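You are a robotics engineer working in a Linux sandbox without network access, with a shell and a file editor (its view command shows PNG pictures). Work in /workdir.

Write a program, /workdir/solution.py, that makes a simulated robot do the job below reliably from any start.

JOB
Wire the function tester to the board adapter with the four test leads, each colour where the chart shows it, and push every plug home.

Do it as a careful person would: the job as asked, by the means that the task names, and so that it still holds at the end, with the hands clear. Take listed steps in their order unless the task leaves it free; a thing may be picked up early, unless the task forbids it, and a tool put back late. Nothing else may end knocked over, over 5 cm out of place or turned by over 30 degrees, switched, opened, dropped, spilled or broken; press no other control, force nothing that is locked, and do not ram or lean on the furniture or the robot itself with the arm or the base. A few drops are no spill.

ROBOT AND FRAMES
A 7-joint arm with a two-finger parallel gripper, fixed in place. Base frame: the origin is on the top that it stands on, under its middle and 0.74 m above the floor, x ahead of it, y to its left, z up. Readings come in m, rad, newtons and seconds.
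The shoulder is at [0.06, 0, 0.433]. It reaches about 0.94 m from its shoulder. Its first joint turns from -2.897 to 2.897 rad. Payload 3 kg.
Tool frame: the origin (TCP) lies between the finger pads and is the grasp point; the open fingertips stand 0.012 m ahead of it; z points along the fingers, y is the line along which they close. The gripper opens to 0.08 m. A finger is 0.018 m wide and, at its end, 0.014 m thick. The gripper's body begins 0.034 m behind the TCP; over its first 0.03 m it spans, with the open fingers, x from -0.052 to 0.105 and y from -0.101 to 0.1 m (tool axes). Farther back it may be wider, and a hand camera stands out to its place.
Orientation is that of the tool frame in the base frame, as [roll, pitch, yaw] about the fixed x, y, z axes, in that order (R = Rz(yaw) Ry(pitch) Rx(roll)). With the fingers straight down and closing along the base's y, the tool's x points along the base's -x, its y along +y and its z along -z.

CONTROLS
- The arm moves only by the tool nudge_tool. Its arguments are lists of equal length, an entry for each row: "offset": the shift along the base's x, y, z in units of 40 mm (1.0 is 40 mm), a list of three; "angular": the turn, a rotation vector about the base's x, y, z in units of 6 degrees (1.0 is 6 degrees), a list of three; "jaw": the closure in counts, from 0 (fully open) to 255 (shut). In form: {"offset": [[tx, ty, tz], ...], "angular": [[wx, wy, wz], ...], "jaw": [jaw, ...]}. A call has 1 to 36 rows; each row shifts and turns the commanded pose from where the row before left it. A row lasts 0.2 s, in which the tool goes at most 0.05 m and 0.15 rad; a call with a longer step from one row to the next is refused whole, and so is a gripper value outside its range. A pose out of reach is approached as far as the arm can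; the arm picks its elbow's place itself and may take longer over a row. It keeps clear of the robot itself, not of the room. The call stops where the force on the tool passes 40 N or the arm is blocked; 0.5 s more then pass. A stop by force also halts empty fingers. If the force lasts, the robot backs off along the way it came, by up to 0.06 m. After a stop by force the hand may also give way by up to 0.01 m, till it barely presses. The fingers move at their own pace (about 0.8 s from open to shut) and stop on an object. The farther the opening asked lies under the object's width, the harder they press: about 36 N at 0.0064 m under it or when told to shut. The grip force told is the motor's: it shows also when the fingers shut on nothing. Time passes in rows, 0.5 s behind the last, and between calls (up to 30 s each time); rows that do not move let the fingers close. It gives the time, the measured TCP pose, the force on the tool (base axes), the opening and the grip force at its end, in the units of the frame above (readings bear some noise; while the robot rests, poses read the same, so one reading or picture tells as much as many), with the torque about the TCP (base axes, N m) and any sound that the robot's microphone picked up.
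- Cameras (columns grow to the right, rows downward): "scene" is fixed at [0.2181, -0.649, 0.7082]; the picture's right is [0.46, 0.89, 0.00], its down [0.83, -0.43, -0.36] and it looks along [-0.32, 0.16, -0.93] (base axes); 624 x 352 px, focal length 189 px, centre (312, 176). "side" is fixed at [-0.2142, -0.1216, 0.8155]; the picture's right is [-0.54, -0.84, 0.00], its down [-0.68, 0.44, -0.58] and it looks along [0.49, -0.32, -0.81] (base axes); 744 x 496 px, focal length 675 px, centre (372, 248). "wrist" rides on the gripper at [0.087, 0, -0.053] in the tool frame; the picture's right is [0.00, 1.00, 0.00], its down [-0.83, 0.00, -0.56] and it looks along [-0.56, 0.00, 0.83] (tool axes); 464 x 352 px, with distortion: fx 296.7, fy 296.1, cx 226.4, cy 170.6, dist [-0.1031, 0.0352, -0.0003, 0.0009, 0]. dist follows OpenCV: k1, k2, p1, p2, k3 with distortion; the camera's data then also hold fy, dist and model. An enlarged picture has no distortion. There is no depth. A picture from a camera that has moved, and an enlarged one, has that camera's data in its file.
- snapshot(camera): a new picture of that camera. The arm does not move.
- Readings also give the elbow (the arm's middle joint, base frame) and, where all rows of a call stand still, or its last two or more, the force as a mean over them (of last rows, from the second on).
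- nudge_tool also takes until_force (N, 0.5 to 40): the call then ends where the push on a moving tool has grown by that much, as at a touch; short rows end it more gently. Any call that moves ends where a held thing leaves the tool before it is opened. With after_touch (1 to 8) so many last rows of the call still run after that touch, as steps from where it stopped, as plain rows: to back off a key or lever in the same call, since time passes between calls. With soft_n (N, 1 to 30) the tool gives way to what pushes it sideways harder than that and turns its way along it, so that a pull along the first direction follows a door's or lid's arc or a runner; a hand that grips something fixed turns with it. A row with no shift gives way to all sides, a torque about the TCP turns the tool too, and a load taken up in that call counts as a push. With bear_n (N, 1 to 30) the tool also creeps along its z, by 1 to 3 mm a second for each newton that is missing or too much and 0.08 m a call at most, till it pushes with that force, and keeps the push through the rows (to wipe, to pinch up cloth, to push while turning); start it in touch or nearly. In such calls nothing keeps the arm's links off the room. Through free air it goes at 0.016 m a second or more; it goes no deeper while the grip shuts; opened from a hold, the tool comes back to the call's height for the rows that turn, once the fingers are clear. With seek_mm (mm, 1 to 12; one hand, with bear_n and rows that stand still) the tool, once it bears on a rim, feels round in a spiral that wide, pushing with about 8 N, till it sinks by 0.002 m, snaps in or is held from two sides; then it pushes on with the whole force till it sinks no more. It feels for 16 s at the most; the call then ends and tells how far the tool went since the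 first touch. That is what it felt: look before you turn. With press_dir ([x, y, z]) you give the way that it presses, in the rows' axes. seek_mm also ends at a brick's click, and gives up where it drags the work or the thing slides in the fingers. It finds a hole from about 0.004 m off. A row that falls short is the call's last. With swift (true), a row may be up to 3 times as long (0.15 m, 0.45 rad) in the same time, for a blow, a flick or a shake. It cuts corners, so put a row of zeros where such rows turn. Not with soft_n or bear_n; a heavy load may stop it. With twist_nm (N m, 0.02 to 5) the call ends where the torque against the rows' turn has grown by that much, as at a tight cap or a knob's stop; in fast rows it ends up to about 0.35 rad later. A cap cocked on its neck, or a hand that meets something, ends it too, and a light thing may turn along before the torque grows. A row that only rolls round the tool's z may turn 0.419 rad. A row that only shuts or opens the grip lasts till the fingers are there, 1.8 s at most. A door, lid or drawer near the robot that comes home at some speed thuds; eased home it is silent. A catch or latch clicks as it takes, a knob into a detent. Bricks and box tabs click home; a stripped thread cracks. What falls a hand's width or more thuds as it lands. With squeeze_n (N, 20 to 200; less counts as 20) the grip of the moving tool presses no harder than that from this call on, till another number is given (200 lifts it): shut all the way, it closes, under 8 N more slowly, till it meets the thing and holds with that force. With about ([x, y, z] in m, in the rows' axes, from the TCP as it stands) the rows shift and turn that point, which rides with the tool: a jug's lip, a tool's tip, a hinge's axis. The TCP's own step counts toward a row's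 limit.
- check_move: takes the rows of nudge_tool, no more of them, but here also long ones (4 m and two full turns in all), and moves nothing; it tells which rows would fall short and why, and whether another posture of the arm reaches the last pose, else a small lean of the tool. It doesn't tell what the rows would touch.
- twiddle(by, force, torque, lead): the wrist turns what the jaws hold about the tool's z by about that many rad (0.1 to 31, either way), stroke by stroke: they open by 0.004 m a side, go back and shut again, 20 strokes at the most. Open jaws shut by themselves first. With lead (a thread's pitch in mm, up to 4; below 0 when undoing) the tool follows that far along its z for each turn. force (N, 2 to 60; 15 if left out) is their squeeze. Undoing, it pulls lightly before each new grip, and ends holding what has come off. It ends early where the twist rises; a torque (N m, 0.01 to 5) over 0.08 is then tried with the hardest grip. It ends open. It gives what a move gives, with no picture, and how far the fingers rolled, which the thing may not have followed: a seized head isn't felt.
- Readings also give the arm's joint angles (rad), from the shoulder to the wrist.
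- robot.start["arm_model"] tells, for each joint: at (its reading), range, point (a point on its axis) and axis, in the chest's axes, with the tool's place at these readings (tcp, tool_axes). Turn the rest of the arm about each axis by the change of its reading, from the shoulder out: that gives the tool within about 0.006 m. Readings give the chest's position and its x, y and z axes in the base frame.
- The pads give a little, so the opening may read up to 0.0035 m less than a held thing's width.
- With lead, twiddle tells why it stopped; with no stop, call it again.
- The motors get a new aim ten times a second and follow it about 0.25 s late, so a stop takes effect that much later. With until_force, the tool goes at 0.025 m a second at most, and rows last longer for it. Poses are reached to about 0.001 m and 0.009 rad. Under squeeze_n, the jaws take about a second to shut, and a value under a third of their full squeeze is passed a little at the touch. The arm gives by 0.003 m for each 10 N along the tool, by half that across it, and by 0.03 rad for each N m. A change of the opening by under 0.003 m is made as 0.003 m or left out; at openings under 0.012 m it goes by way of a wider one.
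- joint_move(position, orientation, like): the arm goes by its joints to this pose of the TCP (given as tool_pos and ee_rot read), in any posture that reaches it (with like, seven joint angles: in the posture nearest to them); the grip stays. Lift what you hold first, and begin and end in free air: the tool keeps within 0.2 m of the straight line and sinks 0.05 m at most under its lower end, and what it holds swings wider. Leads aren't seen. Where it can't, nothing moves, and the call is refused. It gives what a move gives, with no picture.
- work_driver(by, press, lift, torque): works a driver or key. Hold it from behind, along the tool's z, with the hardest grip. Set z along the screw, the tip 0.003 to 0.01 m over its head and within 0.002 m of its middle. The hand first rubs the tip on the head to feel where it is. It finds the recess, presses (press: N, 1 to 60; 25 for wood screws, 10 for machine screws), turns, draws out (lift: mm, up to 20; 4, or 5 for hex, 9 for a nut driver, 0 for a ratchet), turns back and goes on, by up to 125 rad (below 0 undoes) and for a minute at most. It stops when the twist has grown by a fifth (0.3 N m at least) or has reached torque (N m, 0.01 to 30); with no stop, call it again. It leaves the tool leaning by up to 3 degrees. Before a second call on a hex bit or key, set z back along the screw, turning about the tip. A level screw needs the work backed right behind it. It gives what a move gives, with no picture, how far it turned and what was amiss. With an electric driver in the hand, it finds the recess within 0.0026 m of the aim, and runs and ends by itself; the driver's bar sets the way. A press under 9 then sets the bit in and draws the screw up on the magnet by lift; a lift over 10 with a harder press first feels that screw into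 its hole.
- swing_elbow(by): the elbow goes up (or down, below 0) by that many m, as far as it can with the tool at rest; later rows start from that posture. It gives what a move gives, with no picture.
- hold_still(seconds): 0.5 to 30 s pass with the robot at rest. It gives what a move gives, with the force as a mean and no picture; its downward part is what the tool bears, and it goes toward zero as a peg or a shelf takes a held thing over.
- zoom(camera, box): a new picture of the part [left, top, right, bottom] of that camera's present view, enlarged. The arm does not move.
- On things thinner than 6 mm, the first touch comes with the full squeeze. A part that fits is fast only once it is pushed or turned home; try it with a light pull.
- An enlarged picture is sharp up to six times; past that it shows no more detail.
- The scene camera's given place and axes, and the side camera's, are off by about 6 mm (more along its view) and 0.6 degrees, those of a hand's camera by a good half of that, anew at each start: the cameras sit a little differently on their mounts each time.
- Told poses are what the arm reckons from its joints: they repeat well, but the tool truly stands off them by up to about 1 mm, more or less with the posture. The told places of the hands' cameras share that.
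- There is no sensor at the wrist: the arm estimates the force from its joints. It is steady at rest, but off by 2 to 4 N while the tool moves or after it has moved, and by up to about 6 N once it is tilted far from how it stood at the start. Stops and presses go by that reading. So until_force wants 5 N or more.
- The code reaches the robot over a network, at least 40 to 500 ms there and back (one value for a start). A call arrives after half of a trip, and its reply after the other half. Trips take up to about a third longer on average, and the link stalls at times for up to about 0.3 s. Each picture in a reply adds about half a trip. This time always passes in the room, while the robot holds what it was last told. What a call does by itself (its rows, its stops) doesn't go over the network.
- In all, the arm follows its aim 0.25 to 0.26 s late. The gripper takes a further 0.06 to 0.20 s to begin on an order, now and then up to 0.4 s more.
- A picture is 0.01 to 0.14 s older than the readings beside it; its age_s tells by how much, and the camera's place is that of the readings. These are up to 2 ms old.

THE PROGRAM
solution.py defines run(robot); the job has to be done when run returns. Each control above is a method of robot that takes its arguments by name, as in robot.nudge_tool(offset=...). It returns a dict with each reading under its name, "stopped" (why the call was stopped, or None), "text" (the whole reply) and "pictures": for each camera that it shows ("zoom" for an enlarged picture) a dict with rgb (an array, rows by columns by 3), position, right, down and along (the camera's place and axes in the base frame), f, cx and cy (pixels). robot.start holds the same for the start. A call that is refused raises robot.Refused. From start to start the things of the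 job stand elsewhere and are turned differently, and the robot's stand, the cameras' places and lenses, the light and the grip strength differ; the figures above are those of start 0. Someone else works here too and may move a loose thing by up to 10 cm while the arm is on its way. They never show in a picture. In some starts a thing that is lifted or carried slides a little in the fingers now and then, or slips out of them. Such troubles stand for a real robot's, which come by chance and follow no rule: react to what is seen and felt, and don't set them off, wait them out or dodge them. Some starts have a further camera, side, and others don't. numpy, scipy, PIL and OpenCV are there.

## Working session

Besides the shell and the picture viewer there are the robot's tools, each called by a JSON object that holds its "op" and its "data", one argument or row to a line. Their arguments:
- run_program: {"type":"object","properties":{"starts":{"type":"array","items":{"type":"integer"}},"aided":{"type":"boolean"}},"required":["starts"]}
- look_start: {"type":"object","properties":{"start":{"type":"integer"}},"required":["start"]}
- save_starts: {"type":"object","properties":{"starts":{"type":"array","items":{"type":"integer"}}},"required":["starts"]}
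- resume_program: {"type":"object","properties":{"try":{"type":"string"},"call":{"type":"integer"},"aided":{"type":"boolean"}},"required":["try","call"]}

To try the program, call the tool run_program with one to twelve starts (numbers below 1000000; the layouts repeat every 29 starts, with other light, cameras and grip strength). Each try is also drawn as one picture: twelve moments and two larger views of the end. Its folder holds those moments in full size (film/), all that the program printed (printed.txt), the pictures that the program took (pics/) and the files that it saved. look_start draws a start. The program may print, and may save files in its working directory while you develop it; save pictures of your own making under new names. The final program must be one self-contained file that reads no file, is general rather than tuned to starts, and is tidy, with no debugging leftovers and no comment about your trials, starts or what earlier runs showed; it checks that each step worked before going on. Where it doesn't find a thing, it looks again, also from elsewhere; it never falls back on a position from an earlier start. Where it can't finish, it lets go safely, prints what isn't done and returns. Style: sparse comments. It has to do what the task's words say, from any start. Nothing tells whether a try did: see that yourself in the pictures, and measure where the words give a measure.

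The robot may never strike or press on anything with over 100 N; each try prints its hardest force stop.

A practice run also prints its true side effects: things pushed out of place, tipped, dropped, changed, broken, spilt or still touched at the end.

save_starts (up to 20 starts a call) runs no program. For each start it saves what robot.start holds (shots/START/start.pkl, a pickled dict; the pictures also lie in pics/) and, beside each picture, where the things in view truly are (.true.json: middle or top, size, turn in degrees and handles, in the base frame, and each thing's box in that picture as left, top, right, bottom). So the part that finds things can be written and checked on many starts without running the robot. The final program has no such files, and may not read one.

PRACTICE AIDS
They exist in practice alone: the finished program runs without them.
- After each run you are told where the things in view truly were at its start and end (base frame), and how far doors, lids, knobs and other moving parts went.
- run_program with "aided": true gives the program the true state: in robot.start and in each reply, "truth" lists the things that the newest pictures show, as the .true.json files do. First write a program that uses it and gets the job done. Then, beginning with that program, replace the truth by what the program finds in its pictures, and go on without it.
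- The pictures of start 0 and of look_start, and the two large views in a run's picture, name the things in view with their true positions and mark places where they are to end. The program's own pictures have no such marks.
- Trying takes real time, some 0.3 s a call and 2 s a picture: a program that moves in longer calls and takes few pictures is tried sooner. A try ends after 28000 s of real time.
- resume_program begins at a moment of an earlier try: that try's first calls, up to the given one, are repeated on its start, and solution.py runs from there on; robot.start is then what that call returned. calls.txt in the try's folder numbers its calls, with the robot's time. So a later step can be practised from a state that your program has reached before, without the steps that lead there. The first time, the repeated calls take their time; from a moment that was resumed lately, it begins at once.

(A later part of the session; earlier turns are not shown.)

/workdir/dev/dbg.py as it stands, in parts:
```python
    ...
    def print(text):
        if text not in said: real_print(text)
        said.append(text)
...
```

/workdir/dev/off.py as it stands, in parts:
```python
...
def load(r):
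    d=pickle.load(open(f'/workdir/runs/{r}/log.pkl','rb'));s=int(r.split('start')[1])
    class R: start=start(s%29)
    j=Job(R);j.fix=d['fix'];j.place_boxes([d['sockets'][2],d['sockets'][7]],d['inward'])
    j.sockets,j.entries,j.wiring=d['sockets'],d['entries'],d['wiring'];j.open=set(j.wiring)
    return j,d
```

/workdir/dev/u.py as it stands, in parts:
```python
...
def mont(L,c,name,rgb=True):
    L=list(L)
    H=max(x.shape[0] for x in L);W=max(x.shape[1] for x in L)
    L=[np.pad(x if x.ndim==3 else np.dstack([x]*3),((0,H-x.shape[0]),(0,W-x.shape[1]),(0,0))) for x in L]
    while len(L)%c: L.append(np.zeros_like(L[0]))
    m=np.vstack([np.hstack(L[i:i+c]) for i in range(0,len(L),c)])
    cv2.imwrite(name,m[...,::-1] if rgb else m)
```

```bash
cd /workdir && cat dev/p6_wire.py
```

```text
    def study_chart(self):
        centre = self.origin + 0.216 * self.inward + 0.13 * UP
        for distance, slant, aside in ((0.48, 1.0, 0), (0.55, 0.9, 0), (0.45, 1.1, 0.06), (0.45, 1.1, -0.06)):
            view = self.look(centre - 0.04 * self.inward + aside * self.along, distance, self.inward, slant, 0.3)
            wiring = view and read_chart(view, centre, self.along, turn(self.along, -0.33) @ UP)
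            if wiring:
                self.wiring, self.open = wiring, set(wiring)
                return
        raise GiveUp("the chart could not be read")

    def plug_at(self, socket, depth=PIN, roll=0.0, height=0.0):
        entry = self.entries[socket]
        return Pose(self.sockets[socket] + depth * entry + height * UP, turn(entry, roll) @ level(entry))

    def seated(self, but=None):
        return [plug_block(self.plug_at(socket)) for socket in set(self.wiring) - self.open - {but}]

    def anchors(self, colour):
        return [self.plug_at(socket) for socket in set(self.wiring) - self.open if self.wiring[socket] == colour]

    def open_for(self, colour):
        return sorted(socket for socket in self.open if self.wiring[socket] == colour)

    def away(self, socket):
        return np.sign(self.along @ (self.sockets[socket] - self.arm.pivots[0]))

    def insertion(self, socket, held):
        """The tool's poses above the socket, before it and with the plug home."""
        return [tool_for(self.plug_at(socket, depth, self.rolls[socket], height), held)
                for depth, height in ((-0.015, 0.04), (-0.015, 0), (PIN, 0))]

    def room(self, pose, gap, plugs):
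        return np.minimum(self.arm.hand_room(pose, plugs), finger_room(pose, gap, plugs))

    def plan_sockets(self):
        """Near the stand the hand must lean away from it, and then needs some other sockets empty."""
        self.rolls, self.needs_empty, self.show_poses, held = {}, {}, {}, nominal_grip(LOW_GRIP)
        for socket in self.wiring:
            best = (np.inf, 0)
            for roll in np.arange(0, 0.7, 0.05):
                self.rolls[socket] = self.away(socket) * roll
                poses = self.insertion(socket, held)
                cost = 3 * roll + 300 * max(0, 0.01 - min(self.arm.hand_room(pose) for pose in poses))
                if cost < best[0]:
                    best = min(best, (cost + self.arm.route(poses)[1] / 3, self.rolls[socket]))
            self.rolls[socket] = best[1]
            self.needs_empty[socket] = {
                other for other in self.wiring if other != socket and 0.002 > min(
                    self.room(pose, 0.02, [plug_block(self.plug_at(other))]) for pose in self.insertion(socket, held))}
            for aside in (0, 0.05, 0.1, 0.15):
                spot = self.sockets[socket] - 0.11 * self.inward + self.away(socket) * aside * self.along
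                pose = self.show_poses[socket] = Pose(spot + 0.05 * UP, hand_axes(self.inward, -0.2))
                if self.arm.hand_room(pose) > 0.03 and self.arm.route([pose])[1] < 1.5:
                    break

    def screens(self):
        return [*STAND, *self.boxes, *self.seated(), *finger_blocks(self.arm.pose, self.arm.gap)]

    def survey(self):
        """The bench's map and the loose plugs by colour; looks from more places while some are missing."""
        bench = Bench(self.origin, self.inward, {self.wiring[socket] for socket in set(self.wiring) - self.open})
        side = np.sign(self.along @ (self.arm.pose.p - self.origin) + 1e-9)
        rounds = (((0.29, -0.15), (0, -0.18), (-0.29, -0.15)),
                  ((-0.15, -0.25), (0.15, -0.25), (0.38, -0.24), (0.36, 0), (-0.36, 0), (-0.38, -0.24)))
        self.arm.set_gap(0.08)
        for places, scatter in zip(rounds, (0.01, 0.04)):
            for u, n in places + self.arm.rng.uniform(-scatter, scatter, np.shape(places)):
                view = self.look(self.origin + side * u * self.along + n * self.inward, 0.43, self.inward, 0, 0.3)
                if view:
                    bench.add(view, self.screens())
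            loose = {colour: bench.plugs(colour, len(self.open_for(colour))) for colour in COLOURS}
            if sum(map(len, loose.values())) == len(self.open):
                break
        for colour, plugs in loose.items():
            if len(plugs) == len(self.open_for(colour)) - 1:
                plugs += filter(None, [bench.far_end(colour, (plugs + self.anchors(colour))[0])])
        return bench, loose

    def look_closely(self, bench, colour, plug):
        """Adds a look from straight above a plug to the map; gives the plug as seen there, or None."""
        middle = plug_block(plug).centre
        view = self.look(middle, 0.24, self.inward, 0, 0.1)
        if view:
            bench.add(view, self.screens())
        found = bench.plugs(colour, len(self.open_for(colour)))
        return min((seen for seen in found if np.linalg.norm(plug_block(seen).centre - middle) < 0.04),
                   key=lambda seen: np.linalg.norm(seen.p - plug.p), default=None)

    def cramped(self, plug):
        """For one or many plug poses: how hard it is for the arm to get at the plug."""
        pick = tool_for(plug, nominal_grip(LOW_GRIP))
        radius = np.linalg.norm((pick.p - self.arm.pivots[0])[..., :2], axis=-1)
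        return (100 * np.maximum(0, 0.02 - self.room(pick, GRIP_GAP, self.seated() + self.boxes[:2]))
                + 25 * np.maximum(0, np.abs(radius - 0.51) - 0.21))

    def laid_cable(self, colour):
        """Roughly where a lead will lie when both its plugs are in."""
        a, b = (boot_of(self.plug_at(socket)) for socket, its in self.wiring.items() if its == colour)
        t, span = np.linspace(0, 1, 60)[:, None], np.linalg.norm(b - a)
        sag = 0.54 * np.sqrt(max(0, LEAD_LENGTH ** 2 - span ** 2)) * self.inward
        pinch = 0.47 * (span - 0.16) * unit(b - a)
        return ((1 - t) ** 3 * a + t ** 3 * b
                + 3 * t * (1 - t) * ((1 - t) * (a + pinch) + t * (b - pinch) - sag))

    def foresee(self, bench, colour, plugs):
        """A lead as it lies, with all the ways to go on with it."""
        sockets, done = self.open_for(colour), Stage([], self.laid_cable(colour), [])

        def move(plug, socket, after, extra=0):
            cost = np.linalg.norm(self.sockets[socket] - plug.p) + min(3, self.cramped(plug))
            return Move(plug, socket, cost + extra, after)

        stage = Stage(sockets, bench.spots(colour), [])
        if len(plugs) == 1:
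            stage.moves = [move(plugs[0], socket, done) for socket in sockets]
        if len(plugs) == 2:
            halves = [bench.cable(colour, plug)[:22] for plug in plugs]
            for (a, b), (socket, rest) in product(((0, 1), (1, 0)), (sockets, sockets[::-1])):
                plug, partner, goal = plugs[a], plugs[b], self.plug_at(socket)
                grip, home = (pose.p - GRIP_AT * pose.R[:, 0] for pose in (plug, goal))
                chain = np.r_[[grip], spaced(np.r_[halves[a], halves[b][::-1]], 0.025), [partner.p - PIN * partner.R[:, 0]]]
                shifts = np.r_[np.linspace(grip, home - 0.09 * self.inward, 11), [home - 0.045 * self.inward, home]] - grip
                turns = wrap(angle_of(goal.R[:, 0]) - angle_of(plug.R[:, 0])) * np.minimum(1, np.arange(13) / 10)
                (cable,), ends = dragged(chain, shifts[:, None], turns[:, None])
                moved, cable = Pose(ends.p[0], ends.R[0]), spaced(cable, 0.005)
                sides = np.sign(np.array([plug.p - partner.p, goal.p - partner.p, goal.p - self.sockets[rest]]) @ self.along)
                extra = (0.5 * np.abs(np.diff(sides)).sum() + 3 * nearness(cable[:60], moved)
                         + 10 * np.linalg.norm(plug_block(moved).centre - plug_block(partner).centre))
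                stage.moves.append(move(plug, socket, Stage([rest], cable, [move(moved, rest, done)]), extra))
        return stage

    def blocks(self, socket, later):
        return any(socket in self.needs_empty[other] for other in later)

    def plan_moves(self, bench, loose):
        """The insertions that can come next, first those after which the fewest plugs get covered by cables."""
        @lru_cache(None)
        def hindrance(stage, move):
            return (100 * self.blocks(move.socket, stage.sockets) + 0.1 * (len(stage.sockets) == 1)
                    + (3 if len(stage.sockets) < 2 else 1) * nearness(stage.cable, move.plug))

        def options(stages):
            for i, stage in enumerate(stages):
                for move in stage.moves:
                    cost = move.cost + sum(hindrance(other, move) for other in stages if other is not stage)
                    yield cost + remaining((*stages[:i], move.after, *stages[i + 1:])), move

        @lru_cache(None)
        def remaining(stages):
            return min((cost for cost, _ in options(stages)), default=0)

        ranked = sorted(options([self.foresee(bench, colour, loose[colour]) for colour in COLOURS]), key=lambda o: o[0])
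        return [(cost, move) for cost, move in ranked if not self.blocks(move.socket, self.open)]

    def plan_grasp(self, bench, colour, plug):
        """A grip that leaves all cables outside the fingers, which may have to push one off the plug.

        It is higher where a cable lies flat beside the plug."""
        def crossed(layer, pose, zone):
            return bench.under(layer, pose, zone).max() > 0.6

        others, fixed = bench.others(colour), self.seated() + self.boxes[:2]
        hanging = [other for other in bench.hanging if other != colour]
        before = crossed(others, plug, BEFORE_GRIP)
        behind = any(crossed(np.minimum(others, bench.layer(other)), plug, BEHIND_GRIP) for other in hanging)
        if self.failures_at(plug.p) > 1 or behind and (before or crossed(others, plug, WAY_FORWARD)
                                                       or (self.origin - plug.p) @ self.inward < 0.05):
            return None
        grips = [(height, skew, 0) for height in (LOW_GRIP, HIGH_GRIP) for skew in (0, 0.2, -0.2)]
        for height, skew, landing in grips + [(LOW_GRIP, 0, -back) for back in (0.012, 0.022, 0.032) if not behind]:
            grasp = Grasp(plug, skew, nominal_grip(height), landing, 0.04 * behind - 0.03 * bool(before or landing))
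            axis, poses = shifted(plug, landing * plug.R[:, 0]), taking(grasp)
            if not (crossed(others, axis, GRIP_ZONE)
                    or crossed(bench.tall if height == HIGH_GRIP else bench.anything, swivelled(axis, skew), UNDER_FINGERS)
                    or any(crossed(bench.layer(other) * (bench.ahead < HANGING), axis, BETWEEN_FINGERS)
                           for other in hanging if other != "black")
                    or min(self.room(pose, GRIP_GAP, fixed) for pose in poses) < 0.002
                    or self.arm.route(poses)[1] > 6):
                return grasp
        return None

    def failures_at(self, spot):
        return sum(np.linalg.norm(spot - other) < 0.012 for other in self.failed)

    def ways(self, first, last):
        """Chains of tool poses from one pose to another, turning either way round."""
        swing = wrap(angle_of(last.R[:, 1]) - angle_of(first.R[:, 1]))
        for angle in (swing, swing - 2 * np.pi * np.sign(swing))[:1 + int(abs(swing) > 0.1)]:
            rest = Rotation.from_matrix((turn(UP, angle) @ first.R).T @ last.R).as_rotvec()
            count = int(max(np.linalg.norm(last.p - first.p) / 0.08, abs(angle) / 0.4, np.linalg.norm(rest) / 0.25))
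            for arch in (0, 0.035, 0.07):
                poses = [Pose(first.p + t * (last.p - first.p) + arch * (t < 1) * UP,
                              turn(UP, t * angle) @ first.R @ Rotation.from_rotvec(t * rest).as_matrix())
                         for t in np.linspace(0, 1, count + 2)[1:]]
                if all(self.arm.hand_room(pose) > 0.012 for pose in poses[:-1]):
                    yield poses
                    break

    def plan_pickup(self, grasp, socket):
        """The posture above the plug from which it can be carried to the socket, or None."""
        poses = taking(grasp)
        routes = [self.arm.route(poses + way) for way in self.ways(poses[-1], self.show_poses[socket])]
        chain, _ = min(routes, key=lambda route: route[1], default=(None, 0))
        return chain[0] if chain else None

    def sight_plug(self, colour, guess, spread, half_width):
        view = self.picture(guess.p - BODY_MIDDLE * guess.R[:, 0], half_width)
        return fit_plug(view, colour, guess, spread, finger_blocks(self.arm.pose, self.arm.gap))

    def take(self, colour, grasp, posture):
        arm = self.arm
        arm.set_gap(GRIP_GAP + 0.03 * abs(grasp.skew))
        if not arm.reach(posture):
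            raise Setback("the plug was not reached")
        plug, match = self.sight_plug(colour, grasp.plug, (0.004, 0.004, 0, 0, 0, 0.1), 0.07)
        ahead, aside, _ = seen_from(grasp.plug, plug).p
        if match < 0.6 or abs(aside) > 0.008 or abs(ahead) > 0.015:
            raise Setback("the plug does not lie where it was seen")
        # Seen aslant, a plug that lies on a cable seems farther off than it is.
        plug = shifted(plug, (np.clip(ahead, -0.002, 0.002) - ahead) * plug.R[:, 0])
        _, landed, pick, *lifting = taking(grasp._replace(plug=plug))
        self.shut_on_plug(*(landed, pick)[:1 + bool(grasp.landing)])
        self.holding = pick
        for pose in lifting:
            self.check_hold(arm.slide(pose, 0.01))

    def shut_on_plug(self, *poses):
        arm, across = self.arm, poses[0].R[:, 1]
        if (arm.can_slide(poses[0]) and arm.slide(shifted(poses[0], 0.025 * unit(UP - across[2] * across)))
                and all(arm.slide(pose, 0.004, until_force=8) for pose in poses)):
            arm.set_gap(0)
        if not 0.0105 < arm.gap < 0.0138:
            raise Setback("the fingers did not close on the plug alone")

    def check_hold(self, arrived=True):
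        if self.arm.gap < 0.009:
            self.holding = None
            raise Setback("the plug slipped out")
        if not arrived:
            raise Setback("the hand was stopped on its way")

    def carry(self, goal, onward=()):
        for _ in range(3):
            routes = [(*self.arm.route([*way, *onward], holding=True), way) for way in self.ways(self.arm.pose, goal)]
            chain, _, way = min(routes, key=lambda route: route[1], default=(None, 0, ()))
            if chain:
                for q in chain[:len(way)]:
                    self.check_hold(self.arm.to_posture(q))
                return
        raise Setback("no way was found for the plug")

    def in_hand(self, colour, held):
        """How the plug really lies between the fingers."""
        expected = carried_by(self.arm.pose, held)
        plug, match = self.sight_plug(colour, expected, (0.003, 0.001, 0.003, 0, 0.1, 0), 0.04)
        self.check_hold()
        slid = seen_from(expected, plug)
        if match < 0.75 or abs(slid.R[2, 0]) > 0.3 or np.linalg.norm(slid.p) > 0.016:
            raise Setback("the plug has slid too far in the fingers")
        return carried_by(held, Pose(slid.p * [1, 0, 1], slid.R))

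    def depth_in(self, socket, plug):
        return (plug.p - self.sockets[socket]) @ self.entries[socket]

    def advance(self, socket, held, depth, step, **guards):
        """Moves along the socket's axis till the pin is that deep; gives the depth that it reached."""
        arm = self.arm
        rest = depth - self.depth_in(socket, carried_by(arm.aim, held))
        arm.slide(shifted(arm.aim, rest * self.entries[socket]), step, **guards)
        self.check_hold()
        return self.depth_in(socket, carried_by(arm.pose, held))

    def enter(self, socket, held):
        """Gets the pin into the socket, feeling for it if the pin meets the rim."""
        arm, before = self.arm, self.insertion(socket, held)[1]
        self.check_hold(arm.can_slide(before) and arm.slide(before, 0.005, until_force=10))
        self.advance(socket, held, -0.005, 0.004, until_force=8)
        depth = self.advance(socket, held, 0.01, 0.0012, until_force=7)
        if depth < 0.0035:
            self.advance(socket, held, depth - 0.003, 0.002)
            arm.feel(bear_n=20, seek_mm=5, press_dir=self.entries[socket].tolist())
        if self.depth_in(socket, carried_by(arm.pose, held)) > 0.0035:
            self.push_home(socket, held, (23, 32))
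        self.check_hold()
        if "snap" not in arm.heard and self.depth_in(socket, carried_by(arm.pose, held)) < 0.0055:
            self.advance(socket, held, -0.015, 0.004)
            raise Setback("the pin did not find the socket")

    def push_home(self, socket, held, forces):
        for force in forces:
            if "snap" not in self.arm.heard:
                pushing = -np.dot(self.arm.reply["wrist_force"], self.entries[socket])
                self.advance(socket, held, PIN + 0.018, 0.001, until_force=float(np.clip(force - pushing, 5, force)))

    def connect(self, socket, grasp, posture):
        colour = self.wiring[socket]
        self.failed.append(grasp.plug.p)
        self.take(colour, grasp, posture)
        self.carry(self.show_poses[socket], self.insertion(socket, grasp.held)[:1])
        held = self.in_hand(colour, grasp.held)
        self.tried.append(socket)
        # A picture may mislead the same way each time.
        if self.tried.count(socket) % 3 == 0:
            held = grasp.held
        above, *onward = self.insertion(socket, held)
        if min(self.room(pose, 0.013, self.seated()) for pose in onward) < -0.002:
            raise Setback("the hand has no room at the socket")
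        self.carry(above, onward)
        self.arm.heard.discard("snap")
        self.enter(socket, held)
        self.holding, self.failed, self.depths[socket] = None, [], PIN
        self.open.remove(socket)
        self.unchecked.add(socket // 5)
        if not self.open:
            self.unchecked, self.unpressed = {0, 1}, set(self.wiring)
        elif "snap" in self.arm.heard:
            self.unchecked.clear()

    def is_home(self, socket):
        return socket not in self.open and self.depths[socket] > PIN - 0.0035

    def press(self, socket):
        """Grips a plug that is in its socket afresh and pushes it as far as it goes."""
        arm, held = self.arm, nominal_grip(LOW_GRIP)
        self.unpressed.remove(socket)
        self.pressed.append(socket)
        if all(other // 5 != socket // 5 for other in self.unpressed):
            self.unchecked.add(socket // 5)
        pose = tool_for(self.plug_at(socket, min(PIN, self.depths[socket]), self.rolls[socket]), held)
        if self.room(pose, 0.02, self.seated(but=socket)) < -0.001:
            return
        chain, _ = arm.route([shifted(pose, 0.06 * UP), pose, self.insertion(socket, held)[2]])
        arm.set_gap(0.02)
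        if not chain or not arm.reach(chain[0]):
            raise Setback("the plug was not reached")
        try:
            self.shut_on_plug(pose)
        finally:
            if arm.gap < 0.006:
                self.open.add(socket)
                del self.depths[socket]
        arm.heard.discard("snap")
        self.push_home(socket, held, (18,) if self.is_home(socket) else (23, 32))

    def review(self, box):
        """Looks at a box's plugs from above, to see how deep each is in its socket."""
        self.arm.set_gap(0.08)
        view = self.look(self.sockets[5 * box + 2] - 0.035 * self.inward, 0.25, self.inward, 0.1, 0.12)
        if not view:
            raise Setback("the plugs could not be looked at")
        screens = [*STAND[:2], *self.boxes, *finger_blocks(self.arm.pose, self.arm.gap)]
        for socket in [socket for socket in self.depths if socket // 5 == box]:
            guess = self.plug_at(socket, PIN - 0.002, self.rolls[socket])
            plug, match = fit_plug(view, self.wiring[socket], guess, (0.004, 0.001, 0, 0, 0, 0), screens, self.seated())
            self.depths[socket] = self.depth_in(socket, plug)
            if match < 0.5 or self.depths[socket] < 0.001:
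                self.open.add(socket)
                self.unpressed.discard(socket)
            else:
                if not self.is_home(socket) and self.pressed.count(socket) < 4:
                    self.unpressed.add(socket)
                self.open.discard(socket)
        self.unchecked.remove(box)

    def let_go(self):
        """Lays a plug that is still held back where it lay, opens the hand a little and draws it back."""
        arm = self.arm
        if self.holding is not None:
            pick = self.holding
            try:
                arm.slide(shifted(arm.pose, UP * max(0, 0.08 - arm.pose.p[2])))
                self.carry(shifted(pick, 0.07 * UP))
            except Setback:
                pass
            if self.holding is not None:
                arm.slide(shifted(arm.pose, UP * (pick.p[2] + 0.002 - arm.pose.p[2])), 0.005, until_force=8)
            self.holding = None
        if not arm.near(arm.aim, 0.002, 1):
            arm.slide(arm.pose, 0.004)
        if arm.gap < 0.016:
            arm.set_gap(0.02)
        if arm.pose.p[2] < 0.09:
            arm.slide(shifted(arm.pose, -arm.pose.R[:, 2] * min(0.075, 0.11 - arm.pose.p[2])))

    def drags(self, bench, colour, plug, partners):
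        """Ways to draw a plug by its cable to a place where it can be taken: (cost, grip pose, shift)."""
        cable, own, others = bench.cable(colour, plug), bench.layer(colour), bench.others(colour)
        to_others, to_tall = bench.clearances(colour, np.r_[[plug.p], cable[:20]])
        anchors, spine = self.anchors(colour), patch((-46, -37, -28), (0,))
        to_edge = np.inf if anchors else max(0, BENCH_DEPTH + ((cable - self.origin) @ self.inward).min())
        for i in range(2, min(len(cable) - 1, 31), 2):
            run, ends = flat(cable[i - 1] - cable[i + 1]), cable[i] + PULLS
            spot, beside = Pose(cable[i], level(run)), np.abs(AROUND_CABLE[:, 1]) > 0.0075
            if (bench.under(others, spot, AROUND_CABLE).max() > 0.5 or bench.at(own, cable[i - 1:i + 2]).min() < 0.3
                    or bench.under(own, spot, AROUND_CABLE[beside]).max() > 0.6
                    or -(cable[i] - self.origin) @ self.inward > BENCH_DEPTH - 0.025):
                continue
            steps = np.linspace(0.1, 1, 10)[:, None, None] * PULLS
            chain = np.r_[spaced(cable[i::-1], 0.02), [plug.p - PIN * plug.R[:, 0]]]
            _, plugs = dragged(chain, steps, np.zeros(steps.shape[:2]))
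            cost = (self.cramped(plugs) + 3 * np.linalg.norm(PULLS, axis=1) + 0.04 * i
                    + 5 * np.clip((0.05 - bench.under(to_tall, plugs, spine).min(-1)) / 0.03, 0, 1)
                    + 2 * np.clip(1 - bench.under(to_others, plugs, spine).min(-1) / 0.04, 0, 1)
                    + sum(2.5 * np.clip(2 - bench.at(gaps, cable[i] + steps).min(0) / 0.012, 0, 1)
                          for gaps in (to_others, to_tall))
                    + 0.5 * (1 - plugs.R[..., 0] @ self.inward) + 15 * np.maximum(0, -PULLS @ self.inward - to_edge))
            allowed = ((unit(PULLS) @ run < 0.3) | (i < 5)) & (np.linalg.norm(plugs.p - plug.p, axis=1) > 0.02)
            for points in (ends, plugs.p):
                allowed &= (points - self.origin) @ self.inward > 0.03 - BENCH_DEPTH
                allowed &= np.abs((points - self.origin) @ self.along) < 0.42
            for boot in map(boot_of, partners + anchors):
                slack = max(0.8 * (LEAD_LENGTH - 0.01 * i), np.linalg.norm(cable[i] - boot))
                cost += (200 if anchors else 20) * np.maximum(0, np.linalg.norm(ends - boot, axis=1) - slack)
            for swing, tilt in product((0, 0.5, -0.5, np.pi, np.pi + 0.5, np.pi - 0.5), (0, 0.4, -0.4)):
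                axes = hand_axes(turn(UP, swing) @ run, tilt)
                grip = Pose(cable[i] * [1, 1, 0] + (0.013 + 0.006 * abs(tilt)) * UP - 0.01 * axes[:, 2] * [1, 1, 0], axes)
                rooms = [self.room(shifted(grip, t * PULLS), 0.02, self.seated() + self.boxes[:2]) for t in (0, 0.5, 1)]
                for k in np.flatnonzero(allowed & (cost < 10) & (np.min(rooms, 0) > 0.003) & (not self.failures_at(grip.p))):
                    yield cost[k] + 0.8 * abs(np.sin(swing)) + 2 * abs(tilt), grip, PULLS[k]

    def plan_drag(self, bench, colour, plug, partners):
        unreachable = []
        for cost, grip, shift in sorted(self.drags(bench, colour, plug, partners), key=lambda option: option[0]):
            if sum(grip is other for other in unreachable) < 2 and len(unreachable) < 80:
                chain, strain = self.arm.route([shifted(grip, by) for by in (0.08 * UP, 0, shift / 2, shift)])
                if strain < 4:
                    return cost, grip, shift, chain[0]
                unreachable.append(grip)
        return None

    def drag(self, grip, shift, posture):
        arm = self.arm
        self.failed.append(grip.p)
        arm.set_gap(0.02)
        if not (arm.reach(posture) and arm.can_slide(grip) and arm.slide(shifted(grip, 0.012 * UP))):
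            raise Setback("the cable was not reached")
        arm.slide(shifted(grip, -0.006 * UP), 0.0015, until_force=6)
        if arm.pose.p[2] < grip.p[2] + 0.0015:
            arm.slide(shifted(arm.pose, 0.0007 * UP))
            arm.set_gap(0)
        if not 0.0008 < arm.gap < 0.0048:
            raise Setback("the cable was not caught")
        arm.slide(shifted(grip, 0.006 * UP))
        goal = shifted(grip, shift + 0.006 * UP)
        if not (arm.can_slide(goal) and arm.slide(goal, 0.005, until_force=7)):
            arm.slide(shifted(arm.pose, -unit(shift) * np.clip((arm.pose.p - grip.p) @ unit(shift), 0, 0.025)), 0.005)
            raise Setback("the cable was not drawn all the way")

    def step(self):
        """Puts in the next plug, or first draws it to where it can be taken."""
        bench, loose = self.survey()
        tried, options = set(), []
        for cost, move in self.plan_moves(bench, loose):
            if id(move.plug) in tried or any(option[0] <= cost for option in options):
                continue
            tried.add(id(move.plug))
            colour = self.wiring[move.socket]
            plug = self.look_closely(bench, colour, move.plug)
            grasp = plug and self.plan_grasp(bench, colour, plug)
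            posture = grasp and self.plan_pickup(grasp, move.socket)
            if posture is not None:
                return self.connect(move.socket, grasp, posture)
            drag = self.plan_drag(bench, colour, plug or move.plug, [p for p in loose[colour] if p is not move.plug])
            if drag:
                options.append((cost + 0.7 * drag[0], *drag[1:]))
        if not options:
            self.failed, self.unchecked = [], {socket // 5 for socket in self.depths}
            raise Setback("no plug can be taken or drawn free")
        return self.drag(*min(options, key=lambda option: option[0])[1:])

    def wire(self):
        self.find_boxes()
        self.study_chart()
        self.plan_sockets()
        fewest, patience = len(self.open), PATIENCE
        while self.unchecked or self.unpressed or self.open:
            if not patience:
                raise GiveUp("no more headway was made")
            try:
                if self.unchecked:
                    self.review(min(self.unchecked))
                elif self.unpressed:
                    self.press(min(self.unpressed))
                else:
                    self.step()
            except (Setback, self.robot.Refused) as setback:
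                print(f"Trying again: {setback}.")
            self.let_go()
            if "pop" in self.arm.heard:
                self.arm.heard.remove("pop")
                self.unchecked = {0, 1}
            patience = PATIENCE if len(self.open) < fewest else patience - 1
            fewest = min(fewest, len(self.open))

    def report(self):
        missing = [f"{colour} in {SOCKET_NAMES[socket]}" for socket, colour in sorted(self.wiring.items())
                   if not self.is_home(socket)]
        if not self.wiring:
            print("Not done: no lead is plugged in.")
        elif missing:
            print(f"Not done: {', '.join(missing)}.")
        else:
            print("Done: all plugs are home.")


def run(robot):
    job = Job(robot)
    try:
        job.wire()
    except Exception as reason:
        print(f"Stopping: {reason}.")
        with suppress(robot.Refused):
            job.let_go()
    job.report()
```

```bash
cd /workdir && cat dev/dbg.py dev/t14.py dev/ev.sh dev/tr.sh dev/maps.py dev/ed.py; ls runs | tail -20
```

```text
# ---- development logging
import pickle, time, traceback
np.set_printoptions(precision=3, suppress=True, linewidth=200)
_run = run
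def run(robot):
    LOG = []; out = open('trace.txt', 'w'); state = {}
    def say(*a): out.write(' '.join(map(str, a)) + '\n'); out.flush()
    def brief(v):
        if isinstance(v, Pose): return f'P{np.round(v.p*1000,1).tolist()}'
        if isinstance(v, np.ndarray): return str(np.round(v,3).tolist())
        if isinstance(v, float): return f'{v:.4g}'
        if isinstance(v, (tuple, list)): return '(' + ','.join(brief(x) for x in v) + ')'
        if isinstance(v, dict): return '{' + ','.join(f'{k}:{brief(x)}' for k, x in v.items()) + '}'
        return str(v)[:60] if isinstance(v, (str, int, bool, set, np.generic, type(None))) else type(v).__name__
    stack = []
    def wrap_(cls, name, quiet=False):
        f = getattr(cls, name)
        def g(self, *a, **k):
            if cls is Job: state['job'] = self
            if not quiet: say('  ' * (len(stack) - 1) + '>', name, brief(a) if name in ('connect','drag','sight_plug','press') else '')
            if name in ('drag', 'connect'):
                b = state['survey'][0]; px = lambda p: tuple(int(x) for x in (p - b.corner) @ b.axes * 1000)
                p, q = (a[0].p, a[0].p + a[1]) if name == 'drag' else (a[1].plug.p, self.sockets[a[0]])
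                cv2.arrowedLine(state['im'], px(p), px(q), (255, 0, 255) if name == 'drag' else (0, 200, 200), 2)
                cv2.imwrite(f'map{state["n"]:02d}.png', state['im'][50:560, 30:1070, ::-1]); state['drags'] = state.get('drags', 0) + (name == 'drag')
            stack.append(name)
            try:
                r = f(self, *a, **k)
            except Setback as e:
                say('  ' * len(stack), '!', e, self.arm.q) if not hasattr(e,'told') else 0; e.told=1; raise
            except Exception:
                if name == 'wire': say(traceback.format_exc()); real_print(traceback.format_exc()[-500:])
                raise
            finally: stack.pop()
            if name == 'review': say('  depths', {s: round(float(x) * 1000, 1) for s, x in self.depths.items() if s // 5 == a[0]}, self.open)
            if name == 'survey': state['survey'] = r; state['n'] = state.get('n', 0) + 1; say('  MAP', state['n'], 'missing' * (len(self.open) - sum(map(len, r[1].values()))))
            if r is not None and not quiet and name != 'survey': say('  ' * len(stack) + '<', name, brief(r))
            if name == 'picture':
                LOG.append(dict(stack=list(stack), picture=r.picture, tool=tuple(self.arm.pose), gap=self.arm.gap, fix=self.fix, truth=state.get('truth'), args=state.get('args'), open=set(self.open), n=state.get('n', 0)))
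                if 'sight_plug' in stack: say('  ' * len(stack), 'pic', len(LOG) - 1)
            if name == 'plan_sockets': say(brief(self.rolls), self.needs_empty)
            if name in ('survey', 'look_closely'):
                b, loose = state['survey']
                im = (255 * (1 - b.layers @ np.array([[0,1,1],[0,.2,1],[1,.7,0],[1,1,1]]))).clip(0, 255).astype(np.uint8)
                im[~np.isfinite(b.range)] = (200, 255, 200)
                for c in COLOURS:
                    for pl in loose[c]:
                        cv2.polylines(im, [np.round((pl.p + np.array([[0,0,0],[-.014,.009,0],[-.048,.009,0],[-.048,-.009,0],[-.014,-.009,0]]) @ pl.R.T - b.corner) @ b.axes * 1000).astype(np.int32)], True, (0,160,0), 2)
                state['im'] = im
                cv2.imwrite(f'map{state["n"]:02d}.png', im[50:560, 30:1070, ::-1])
            return r
        setattr(cls, name, g)
    for n in 'plan_sockets survey look_closely take carry in_hand enter let_go connect drag sight_plug press review wire'.split():
        if hasattr(Job, n): wrap_(Job, n)
    wrap_(Job, 'picture', True)
    for n in ('sight_plug', 'in_hand'):
        def keep(f):
            def g(self, *a, **k):
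                state['args'] = [tuple(x) if isinstance(x, Pose) else x for x in a]
                return f(self, *a, **k)
            return g
        setattr(Job, n, keep(getattr(Job, n)))
    class Spy:
        Refused = robot.Refused; start = robot.start; count = 0
        def __getattr__(self, name):
            def call(**k):
                Spy.count += 1
                try: r = getattr(robot, name)(**k)
                except robot.Refused as e:
                    say('   REFUSED', name, str(e)[:200], state['job'].arm.q, np.array(k.get('like', 0))); raise
                if 'truth' in r and name in ('zoom', 'snapshot'): state['truth'] = r['truth']
                if name == 'check_move':
                    if 'fall short' in r['text']: say('   SHORT', r['text'][:200])
                elif name == 'nudge_tool' or r.get('stopped'):
                    j = state.get('job'); heard = [l for l in r['text'].split('\n') if 'heard' in l or 'sank' in l or 'first touch' in l]
                    extra = {a: b for a, b in k.items() if a in ('until_force', 'seek_mm')}
                    say('  ' * len(stack), f'#{Spy.count} t{r["time"]:.0f}', name[:5], extra or '', np.round(np.array(r['tool_pos']) * 1000, 1), 'F', np.round(r['wrist_force'], 1), 'gap', round(r['finger_gap'] * 1000, 1), (r['stopped'] or '')[:70], [h[:160] for h in heard] or '')
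                return r
            return call
    global print
    said = []; import builtins; real_print = builtins.print
    def print(text):
        if text not in said: real_print(text)
        said.append(text)
    try:
        _run(Spy())
    except Exception:
        say(traceback.format_exc()); print(traceback.format_exc()[-400:])
    finally:
        j = state.get('job')
        pickle.dump(dict(log=LOG, **{k: getattr(j, k, None) for k in ('fix', 'origin', 'inward', 'sockets', 'entries', 'wiring')}), open('log.pkl', 'wb'))
        real_print('END open', j and j.open, 'time', j and j.arm.reply['time'], 'calls', Spy.count, 'setbacks', len(said), 'drags', state.get('drags'))
exec(open('/workdir/dev/off.py').read())
def at_map(j,d,n,close=True):
    g=[e for e in d['log'] if e['stack'][-1:]==['survey'] and e['n']==n-1]
    j.open=set(g[0]['open']);j.depths={s:PIN for s in set(j.wiring)-j.open}
    if close: g+=[e for e in d['log'] if e['stack'][-1:]==['look_closely'] and e['n']==n]
    b=Bench(j.origin,j.inward,{j.wiring[s] for s in set(j.wiring)-j.open})
    for e in g: b.add(View(e['picture'],e['fix']),[*STAND,*j.boxes,*j.seated(),*finger_blocks(Pose(*e['tool']),.08)])
    loose={c:b.plugs(c,len(j.open_for(c))) for c in COLOURS}
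    return b,loose
if __name__=='__main__' and len(sys.argv)>2:
  j,d=load(sys.argv[1]);j.plan_sockets()
  un=lambda p:np.round([(p-j.origin)@j.along,(p-j.origin)@j.inward],3)
  for n in map(int,sys.argv[2:]):
    b,loose=at_map(j,d,n);print('map',n,j.open)
    M=j.plan_moves(b,loose);seen=set()
    for C,m in M:
        if id(m.plug) in seen: continue
        seen.add(id(m.plug));c=j.wiring[m.socket];G=j.plan_grasp(b,c,m.plug)
        s=f'  {c} {un(m.plug.p)} ->{m.socket} cost {C:.2f} grasp {G and tuple(x for x in G if np.isscalar(x))+(round(G.held.p[2],4),)}'
        if not G:
            t=time.time();D=j.plan_drag(b,c,m.plug,[q for q in loose[c] if q is not m.plug]);s+=f' drag {D and (round(D[0],1),un(D[1].p),un(D[2]+j.origin),round(D[1].R[2,2],2))} {time.time()-t:.1f}s'
        print(s.replace('np.float64','').replace('array',''))
sh /workdir/dev/tr.sh $1 | grep -v "^ *#" | grep -v "look_closely\|> wire\|> enter\|sight_plug\|plan_sockets\|set(),\|File \|r = f\|raise \|Traceback" | sed 's/,\[[^]]*\])$//; s/,P\[-3[0-9.]*, 0.0, /,h/; s/ \[[-0-9. ]*\]$//; s/> review//; s/> press /pr/; s/> connect/con/; s/> drag/drag/; s/\.[0-9]\], */] /; s/, 1[35]\.[04]\]/]/; s/, 0.0\]/]/' | cut -c1-90 | paste -sd' ' | sed 's/ MAP/\n/g; s/  */ /g' | cut -c1-${2:-330}
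# compact trace: tr.sh run [from to]
grep -v "> survey\|> choose\| pic \|gap 80.. *$\|gap 79.. *$\|in_hand\|> carry\|> take\|> let_go\|> sight_plug\|study_chart\|plan_leans" /workdir/runs/$1/trace.txt | sed -e 's/stopped in row \([0-9]*\): the force on the tool changed by as much as was.\{0,5\}/STOP\1 /; s/nudge //; s/until_force/uf/; s/  */ /g; s/, 6.5\]/]/g; s/\(\.[0-9]\)[0-9]\{4,\}/\1/g' | sed -e 's/^\(> connect ([0-9],P\[[^]]*\],[-0-9.]*\),P\[[^,]*, [^,]*, \([^]]*\)\].*/\1 h\2/' | cut -c1-${4:-210} | sed -n "${2:-1},${3:-1000}p"
import sys,cv2,numpy as np
sys.path.insert(0,'/workdir/dev')
from u import mont
r=sys.argv[1];L=[]
for k in sys.argv[2:]:
    im=cv2.imread(f'/workdir/runs/{r}/map{int(k):02d}.png')[50:470,100:940].copy();cv2.putText(im,k,(5,410),0,1,(0,0,0),2)
    L.append(cv2.resize(im,None,fx=.6,fy=.6,interpolation=cv2.INTER_AREA))
mont(L,3,'/workdir/v/m.png',rgb=False)
def sub(f,*pairs):
    s=open('/workdir/dev/'+f).read()
    for a,b in zip(pairs[::2],pairs[1::2]):
        assert s.count(a)==1,(f,s.count(a),a)
        s=s.replace(a,b)
    open('/workdir/dev/'+f,'w').write(s)
def between(f,a,b,new):
    s=open('/workdir/dev/'+f).read()
    i=s.index(a);j=s.index(b,i) if b else len(s)
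    open('/workdir/dev/'+f,'w').write(s[:i]+new+s[j:])
011_start6
012_start6
013_start0
013_start17
013_start6
014_start0
014_start17
014_start6
015_start6
016_start0
016_start17
016_start6
017_start10
017_start11
017_start3
017_start4
017_start5
017_start7
017_start8
017_start9
```

```bash
cd /workdir && sh dev/ev.sh 017_start7 260 | head -40; python dev/maps.py 017_start7 18 19 20 21 22 23
```

```text
 1 con (6,(P[328.4, -437] 0,h22.6],0,0) 
 2 con (3,(P[440.7, -543] 0,h20.3],0,-0.03) 
 3 con (9,(P[338.4, -362] 0,h20.3],0,0) 
 4 con (5,(P[497.9, -635] 0,h20.3],0,-0.03) 
 5 con (4,(P[236.0, -310] 0,h20.3],0,0.04) 
 6 con (8,(P[176.4, -260] 0,h20.3],0,0) 
 7 con (1,(P[121.9, -297] 0,h20.3],0,0) ! the pin did not find the socket 
 8 con (1,(P[119.0, -294] 0,h20.3],0,0.04) ! the pin did not find the socket 
 9 drag (P[177.4, -397.7, 13] [-0.029, -0.069] 
 10 con (1,(P[112.7, -355] 0,h20.3],0,0) ! the pin did not find the socket 
 11 con (1,(P[114.1, -353] 0,h20.3],0,0.04) ! the pin did not find the socket 
 12 drag (P[148.4, -445.7, 13] [0.029, 0.069] 
 13 con (1,(P[137.1, -289] 0,h20.3],0,0) ! the pin did not find the socket 
 14 con (1,(P[137.1, -289] 0,h20.3],0,0) ! the pin did not find the socket 
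 15 drag (P[293.3, -588.4, 13] [0.2, 0.0] 
 16 drag (P[197.4, -411.4, 13] [-0.038, -0.092] 
 17 con (1,(P[136.4, -369] 0,h20.3],0,0.04) ! the pin did not find the socket 
 18 con (1,(P[137.8, -368] 0,h20.3],0,0) ! the pin did not find the socket 
 19 drag (P[349.6, -517.9, 13] [-0.0, -0.2] 
 20 con (0,(P[242.4, -664] 0.2,h22.6],0,0) 
 21 depths {3: 13.3, 4: 13.4, 0: 12.9} {1} depths {6: 12.7, 9: 13.0, 5: 12.9, 8: 14.0} {1} 
 22 drag (P[319.6, -705.3, 13] [0.099, 0.099] ! the cable was not drawn all the way 
 23 depths {3: 13.5, 4: 13.1, 0: 13.1} {1} depths {6: 13.3, 9: 13.2, 5: 13.1, 8: 14.0} {1} 
 24 depths {3: 13.8, 4: 13.4, 0: 13.4} {1} depths {6: 13.6, 9: 13.8, 5: 13.3, 8: 14.2} {1} REFUSED joint_move it found no way there; nothing moved [-0.082 -0.747 -0.435 2.906 -0.41 REFUSED joint_move it found no way there; nothing moved [-0.588 -0.789 -0.635 2
 25 depths {3: 13.7, 4: 13.3, 0: 12.7} {1} depths {6: 13.0, 9: 13.4, 5: 13.3, 8: 14.0} {1} 
 26 depths {3: 13.9, 4: 13.5, 0: 13.1} {1} depths {6: 13.6, 9: 13.7, 5: 13.3, 8: 14.3} {1} 
 27 depths {3: 13.3, 4: 13.4, 0: 12.7} {1} depths {6: 13.0, 9: 13.4, 5: 13.4, 8: 13.7} {1} 
 28 depths {3: 13.5, 4: 13.2, 0: 12.9} {1} depths {6: 13.8, 9: 13.6, 5: 13.6, 8: 14.3} {1} 
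 29 depths {3: 13.6, 4: 13.3, 0: 12.8} {1} depths {6: 13.3, 9: 13.2, 5: 13.1, 8: 13.4} {1} 
 30 depths {3: 13.7, 4: 13.4, 0: 13.1} {1} depths {6: 13.3, 9: 13.6, 5: 13.5, 8: 14.3} {1} 
 31 depths {3: 13.4, 4: 13.3, 0: 12.5} {1} depths {6: 13.1, 9: 13.5, 5: 13.4, 8: 13.8} {1} REFUSED joint_move it found no way there; nothing moved [-0.201 -0.546 -0.415 2.84 -0.463 REFUSED joint_move it found no way there; nothing moved [-0.642 -0.703 -0.611 2
 32 depths {3: 13.4, 4: 13.4, 0: 12.3} {1} depths {6: 13.2, 9: 13.5, 5: 13.6, 8: 13.5} {1} 
 33 depths {3: 13.6, 4: 13.5, 0: 13.1} {1} depths {6: 13.5, 9: 13.5, 5: 13.3, 8: 13.3} {1} 
 34 depths {3: 13.5, 4: 13.6, 0: 12.8} {1} depths {6: 13.5, 9: 13.3, 5: 13.1, 8: 14.1} {1} <run_path>.GiveUp: no more headway was made 
```

View /workdir/v/m.png

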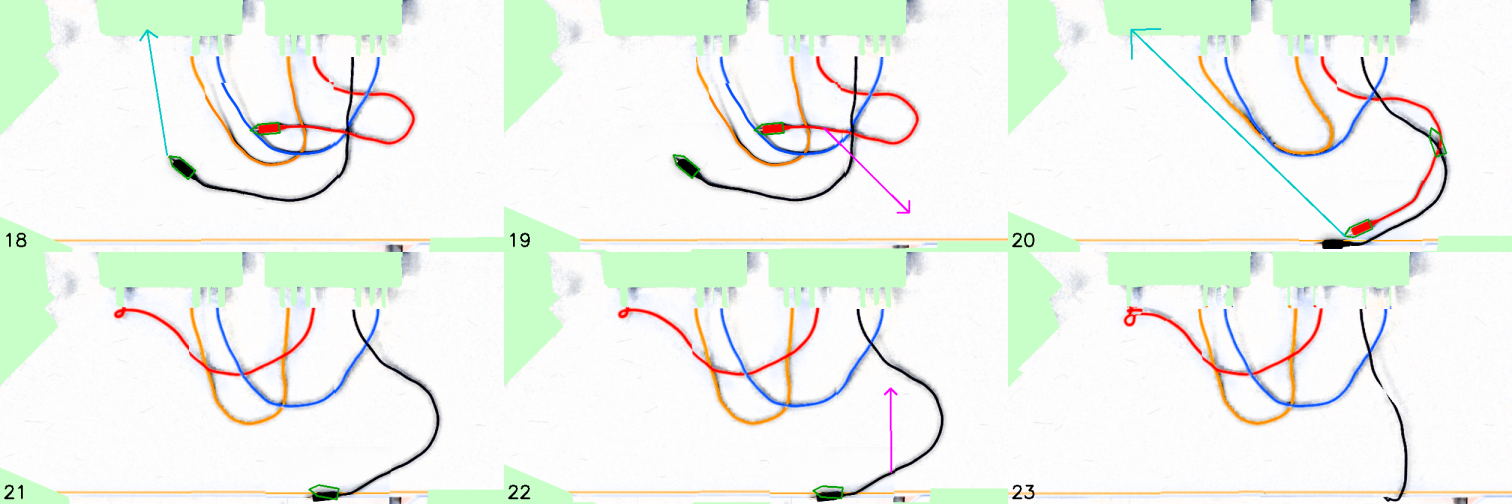

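```bash
cd /workdir && grep -n "MAP 2[123]" runs/017_start7/trace.txt; awk '/MAP 22/,/MAP 23/' runs/017_start7/trace.txt | grep -v "gap 80" | cut -c1-220 | head -40; cat dev/off.py; ls runs/017_start7 runs/017_start7/film
```

```text
625:  MAP 21 
638:  MAP 22 
656:  MAP 23 
  MAP 22 
> look_closely 
> drag (P[319.6, -705.3, 13.0],[0.099, 0.099, 0.0],[-1.241, 1.134, 0.033, 1.16, -0.04, 0.848, -0.878])
     #877 t1416 nudge  [ 267.6 -623.5  160.2] F [-0.9  0.8  0.3] gap 20.5  
     #880 t1420 nudge  [ 319.6 -705.3   24.7] F [ 0.2 -0.9  1.2] gap 20.5  
     #881 t1423 nudge {'until_force': 6} [ 319.5 -706.3   12.3] F [-1.7 -0.1  0.6] gap 20.5 stopped in row 13: the force on the tool changed by as much as was ask 
     #882 t1424 nudge  [ 319.3 -705.5   12.3] F [-1.6 -1.   1.7] gap 20.5  
     #883 t1425 nudge  [ 319.3 -705.3   13. ] F [-2.3  0.3  0.9] gap 2.5  
     #884 t1426 nudge  [ 318.8 -703.8   17.8] F [-2.  -0.4  0.7] gap 2.5  
     #886 t1429 nudge {'until_force': 7} [ 355.7 -666.4   18.2] F [-3.5 -2.6  0.3] gap 2.5 stopped in row 13: the force on the tool changed by as much as was ask 
     #887 t1431 nudge  [ 340.  -683.9   18.6] F [ 0.   0.4 -1.2] gap 2.5  
     ! the cable was not drawn all the way [-1.201  1.274  0.028  1.105 -0.037  0.763 -0.838]
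> let_go 
     #888 t1432 nudge  [ 342.4 -683.3   18.4] F [-1.   2.2 -0.2] gap 2.5  
     #889 t1433 nudge  [ 342.3 -683.5   18.6] F [-0.7  2.3 -0.1] gap 20.7  
     #890 t1435 nudge  [ 344.1 -683.6   93.7] F [0.1 1.6 0.7] gap 20.7  
> survey 
  MAP 23 
import sys,pickle,time,json;sys.path.insert(0,'/workdir/dev')
from u import mont,start
for f in('p1_base','p2_arm','p3_view','p4_leads'): exec(open(f'/workdir/dev/{f}.py').read())
exec(open('/workdir/dev/p5_job.py').read()+open('/workdir/dev/p6_wire.py').read())
np.set_printoptions(precision=3,suppress=True,linewidth=200)
def load(r):
    d=pickle.load(open(f'/workdir/runs/{r}/log.pkl','rb'));s=int(r.split('start')[1])
    class R: start=start(s%29)
    j=Job(R);j.fix=d['fix'];j.place_boxes([d['sockets'][2],d['sockets'][7]],d['inward'])
    j.sockets,j.entries,j.wiring=d['sockets'],d['entries'],d['wiring'];j.open=set(j.wiring)
    return j,d
runs/017_start7:
calls.txt
film
film.png
log.pkl
map01.png
map02.png
map03.png
map04.png
map05.png
map06.png
map07.png
map08.png
map09.png
map10.png
map11.png
map12.png
map13.png
map14.png
map15.png
map16.png
map17.png
map18.png
map19.png
map20.png
map21.png
map22.png
map23.png
map24.png
map25.png
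map26.png
map27.png
map28.png
map29.png
map30.png
map31.png
map32.png
map33.png
map34.png
pics
printed.txt
solution.py
trace.txt

runs/017_start7/film:
00_0s.png
01_47s.png
02_92s.png
03_184s.png
04_288s.png
05_447s.png
06_633s.png
07_797s.png
08_982s.png
09_1343s.png
10_1659s.png
11_1998s.png
```

```bash
cd /workdir && python - <<'E'
exec(open('/workdir/dev/off.py').read())
j,d=load('017_start7')
L=[]
for e in d['log']:
    if e['n'] in (21,22,23) : print(e['n'],e['stack'],np.round(e['tool'][0],3))
g=[e['picture']['rgb'] for e in d['log'] if e['n'] in (22,23) and e['stack'][-1]=='look_closely'][:2]
g+=[e['picture']['rgb'] for e in d['log'] if e['n'] in (22,) and e['stack'][-1]=='survey'][3:7]
mont([cv2.resize(x,(500,380)) for x in g],3,'/workdir/v/m.png')
E
```

```text
21 ['wire', 'look_closely'] [ 0.267 -0.624  0.16 ]
21 ['wire', 'review'] [ 0.291 -0.225  0.204]
21 ['wire', 'review'] [ 0.482 -0.416  0.204]
21 ['wire', 'survey'] [ 0.514 -0.592  0.343]
21 ['wire', 'survey'] [ 0.297 -0.404  0.344]
21 ['wire', 'survey'] [ 0.143 -0.269  0.337]
22 ['wire', 'look_closely'] [ 0.268 -0.624  0.16 ]
22 ['wire', 'survey'] [ 0.532 -0.597  0.343]
22 ['wire', 'survey'] [ 0.308 -0.411  0.343]
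22 ['wire', 'survey'] [ 0.148 -0.277  0.337]
22 ['wire', 'survey'] [ 0.126 -0.33   0.343]
22 ['wire', 'survey'] [ 0.354 -0.572  0.343]
22 ['wire', 'survey'] [ 0.646 -0.563  0.343]
22 ['wire', 'survey'] [ 0.236 -0.094  0.336]
22 ['wire', 'survey'] [ 0.012 -0.299  0.32 ]
23 ['wire', 'review'] [ 0.291 -0.225  0.204]
23 ['wire', 'review'] [ 0.482 -0.416  0.204]
23 ['wire', 'survey'] [ 0.531 -0.596  0.343]
23 ['wire', 'survey'] [ 0.292 -0.408  0.344]
23 ['wire', 'survey'] [ 0.154 -0.27   0.336]
23 ['wire', 'survey'] [ 0.146 -0.396  0.344]
23 ['wire', 'survey'] [ 0.338 -0.558  0.344]
23 ['wire', 'survey'] [ 0.635 -0.541  0.343]
23 ['wire', 'survey'] [ 0.243 -0.158  0.32 ]
23 ['wire', 'survey'] [ 0.064 -0.281  0.336]
```

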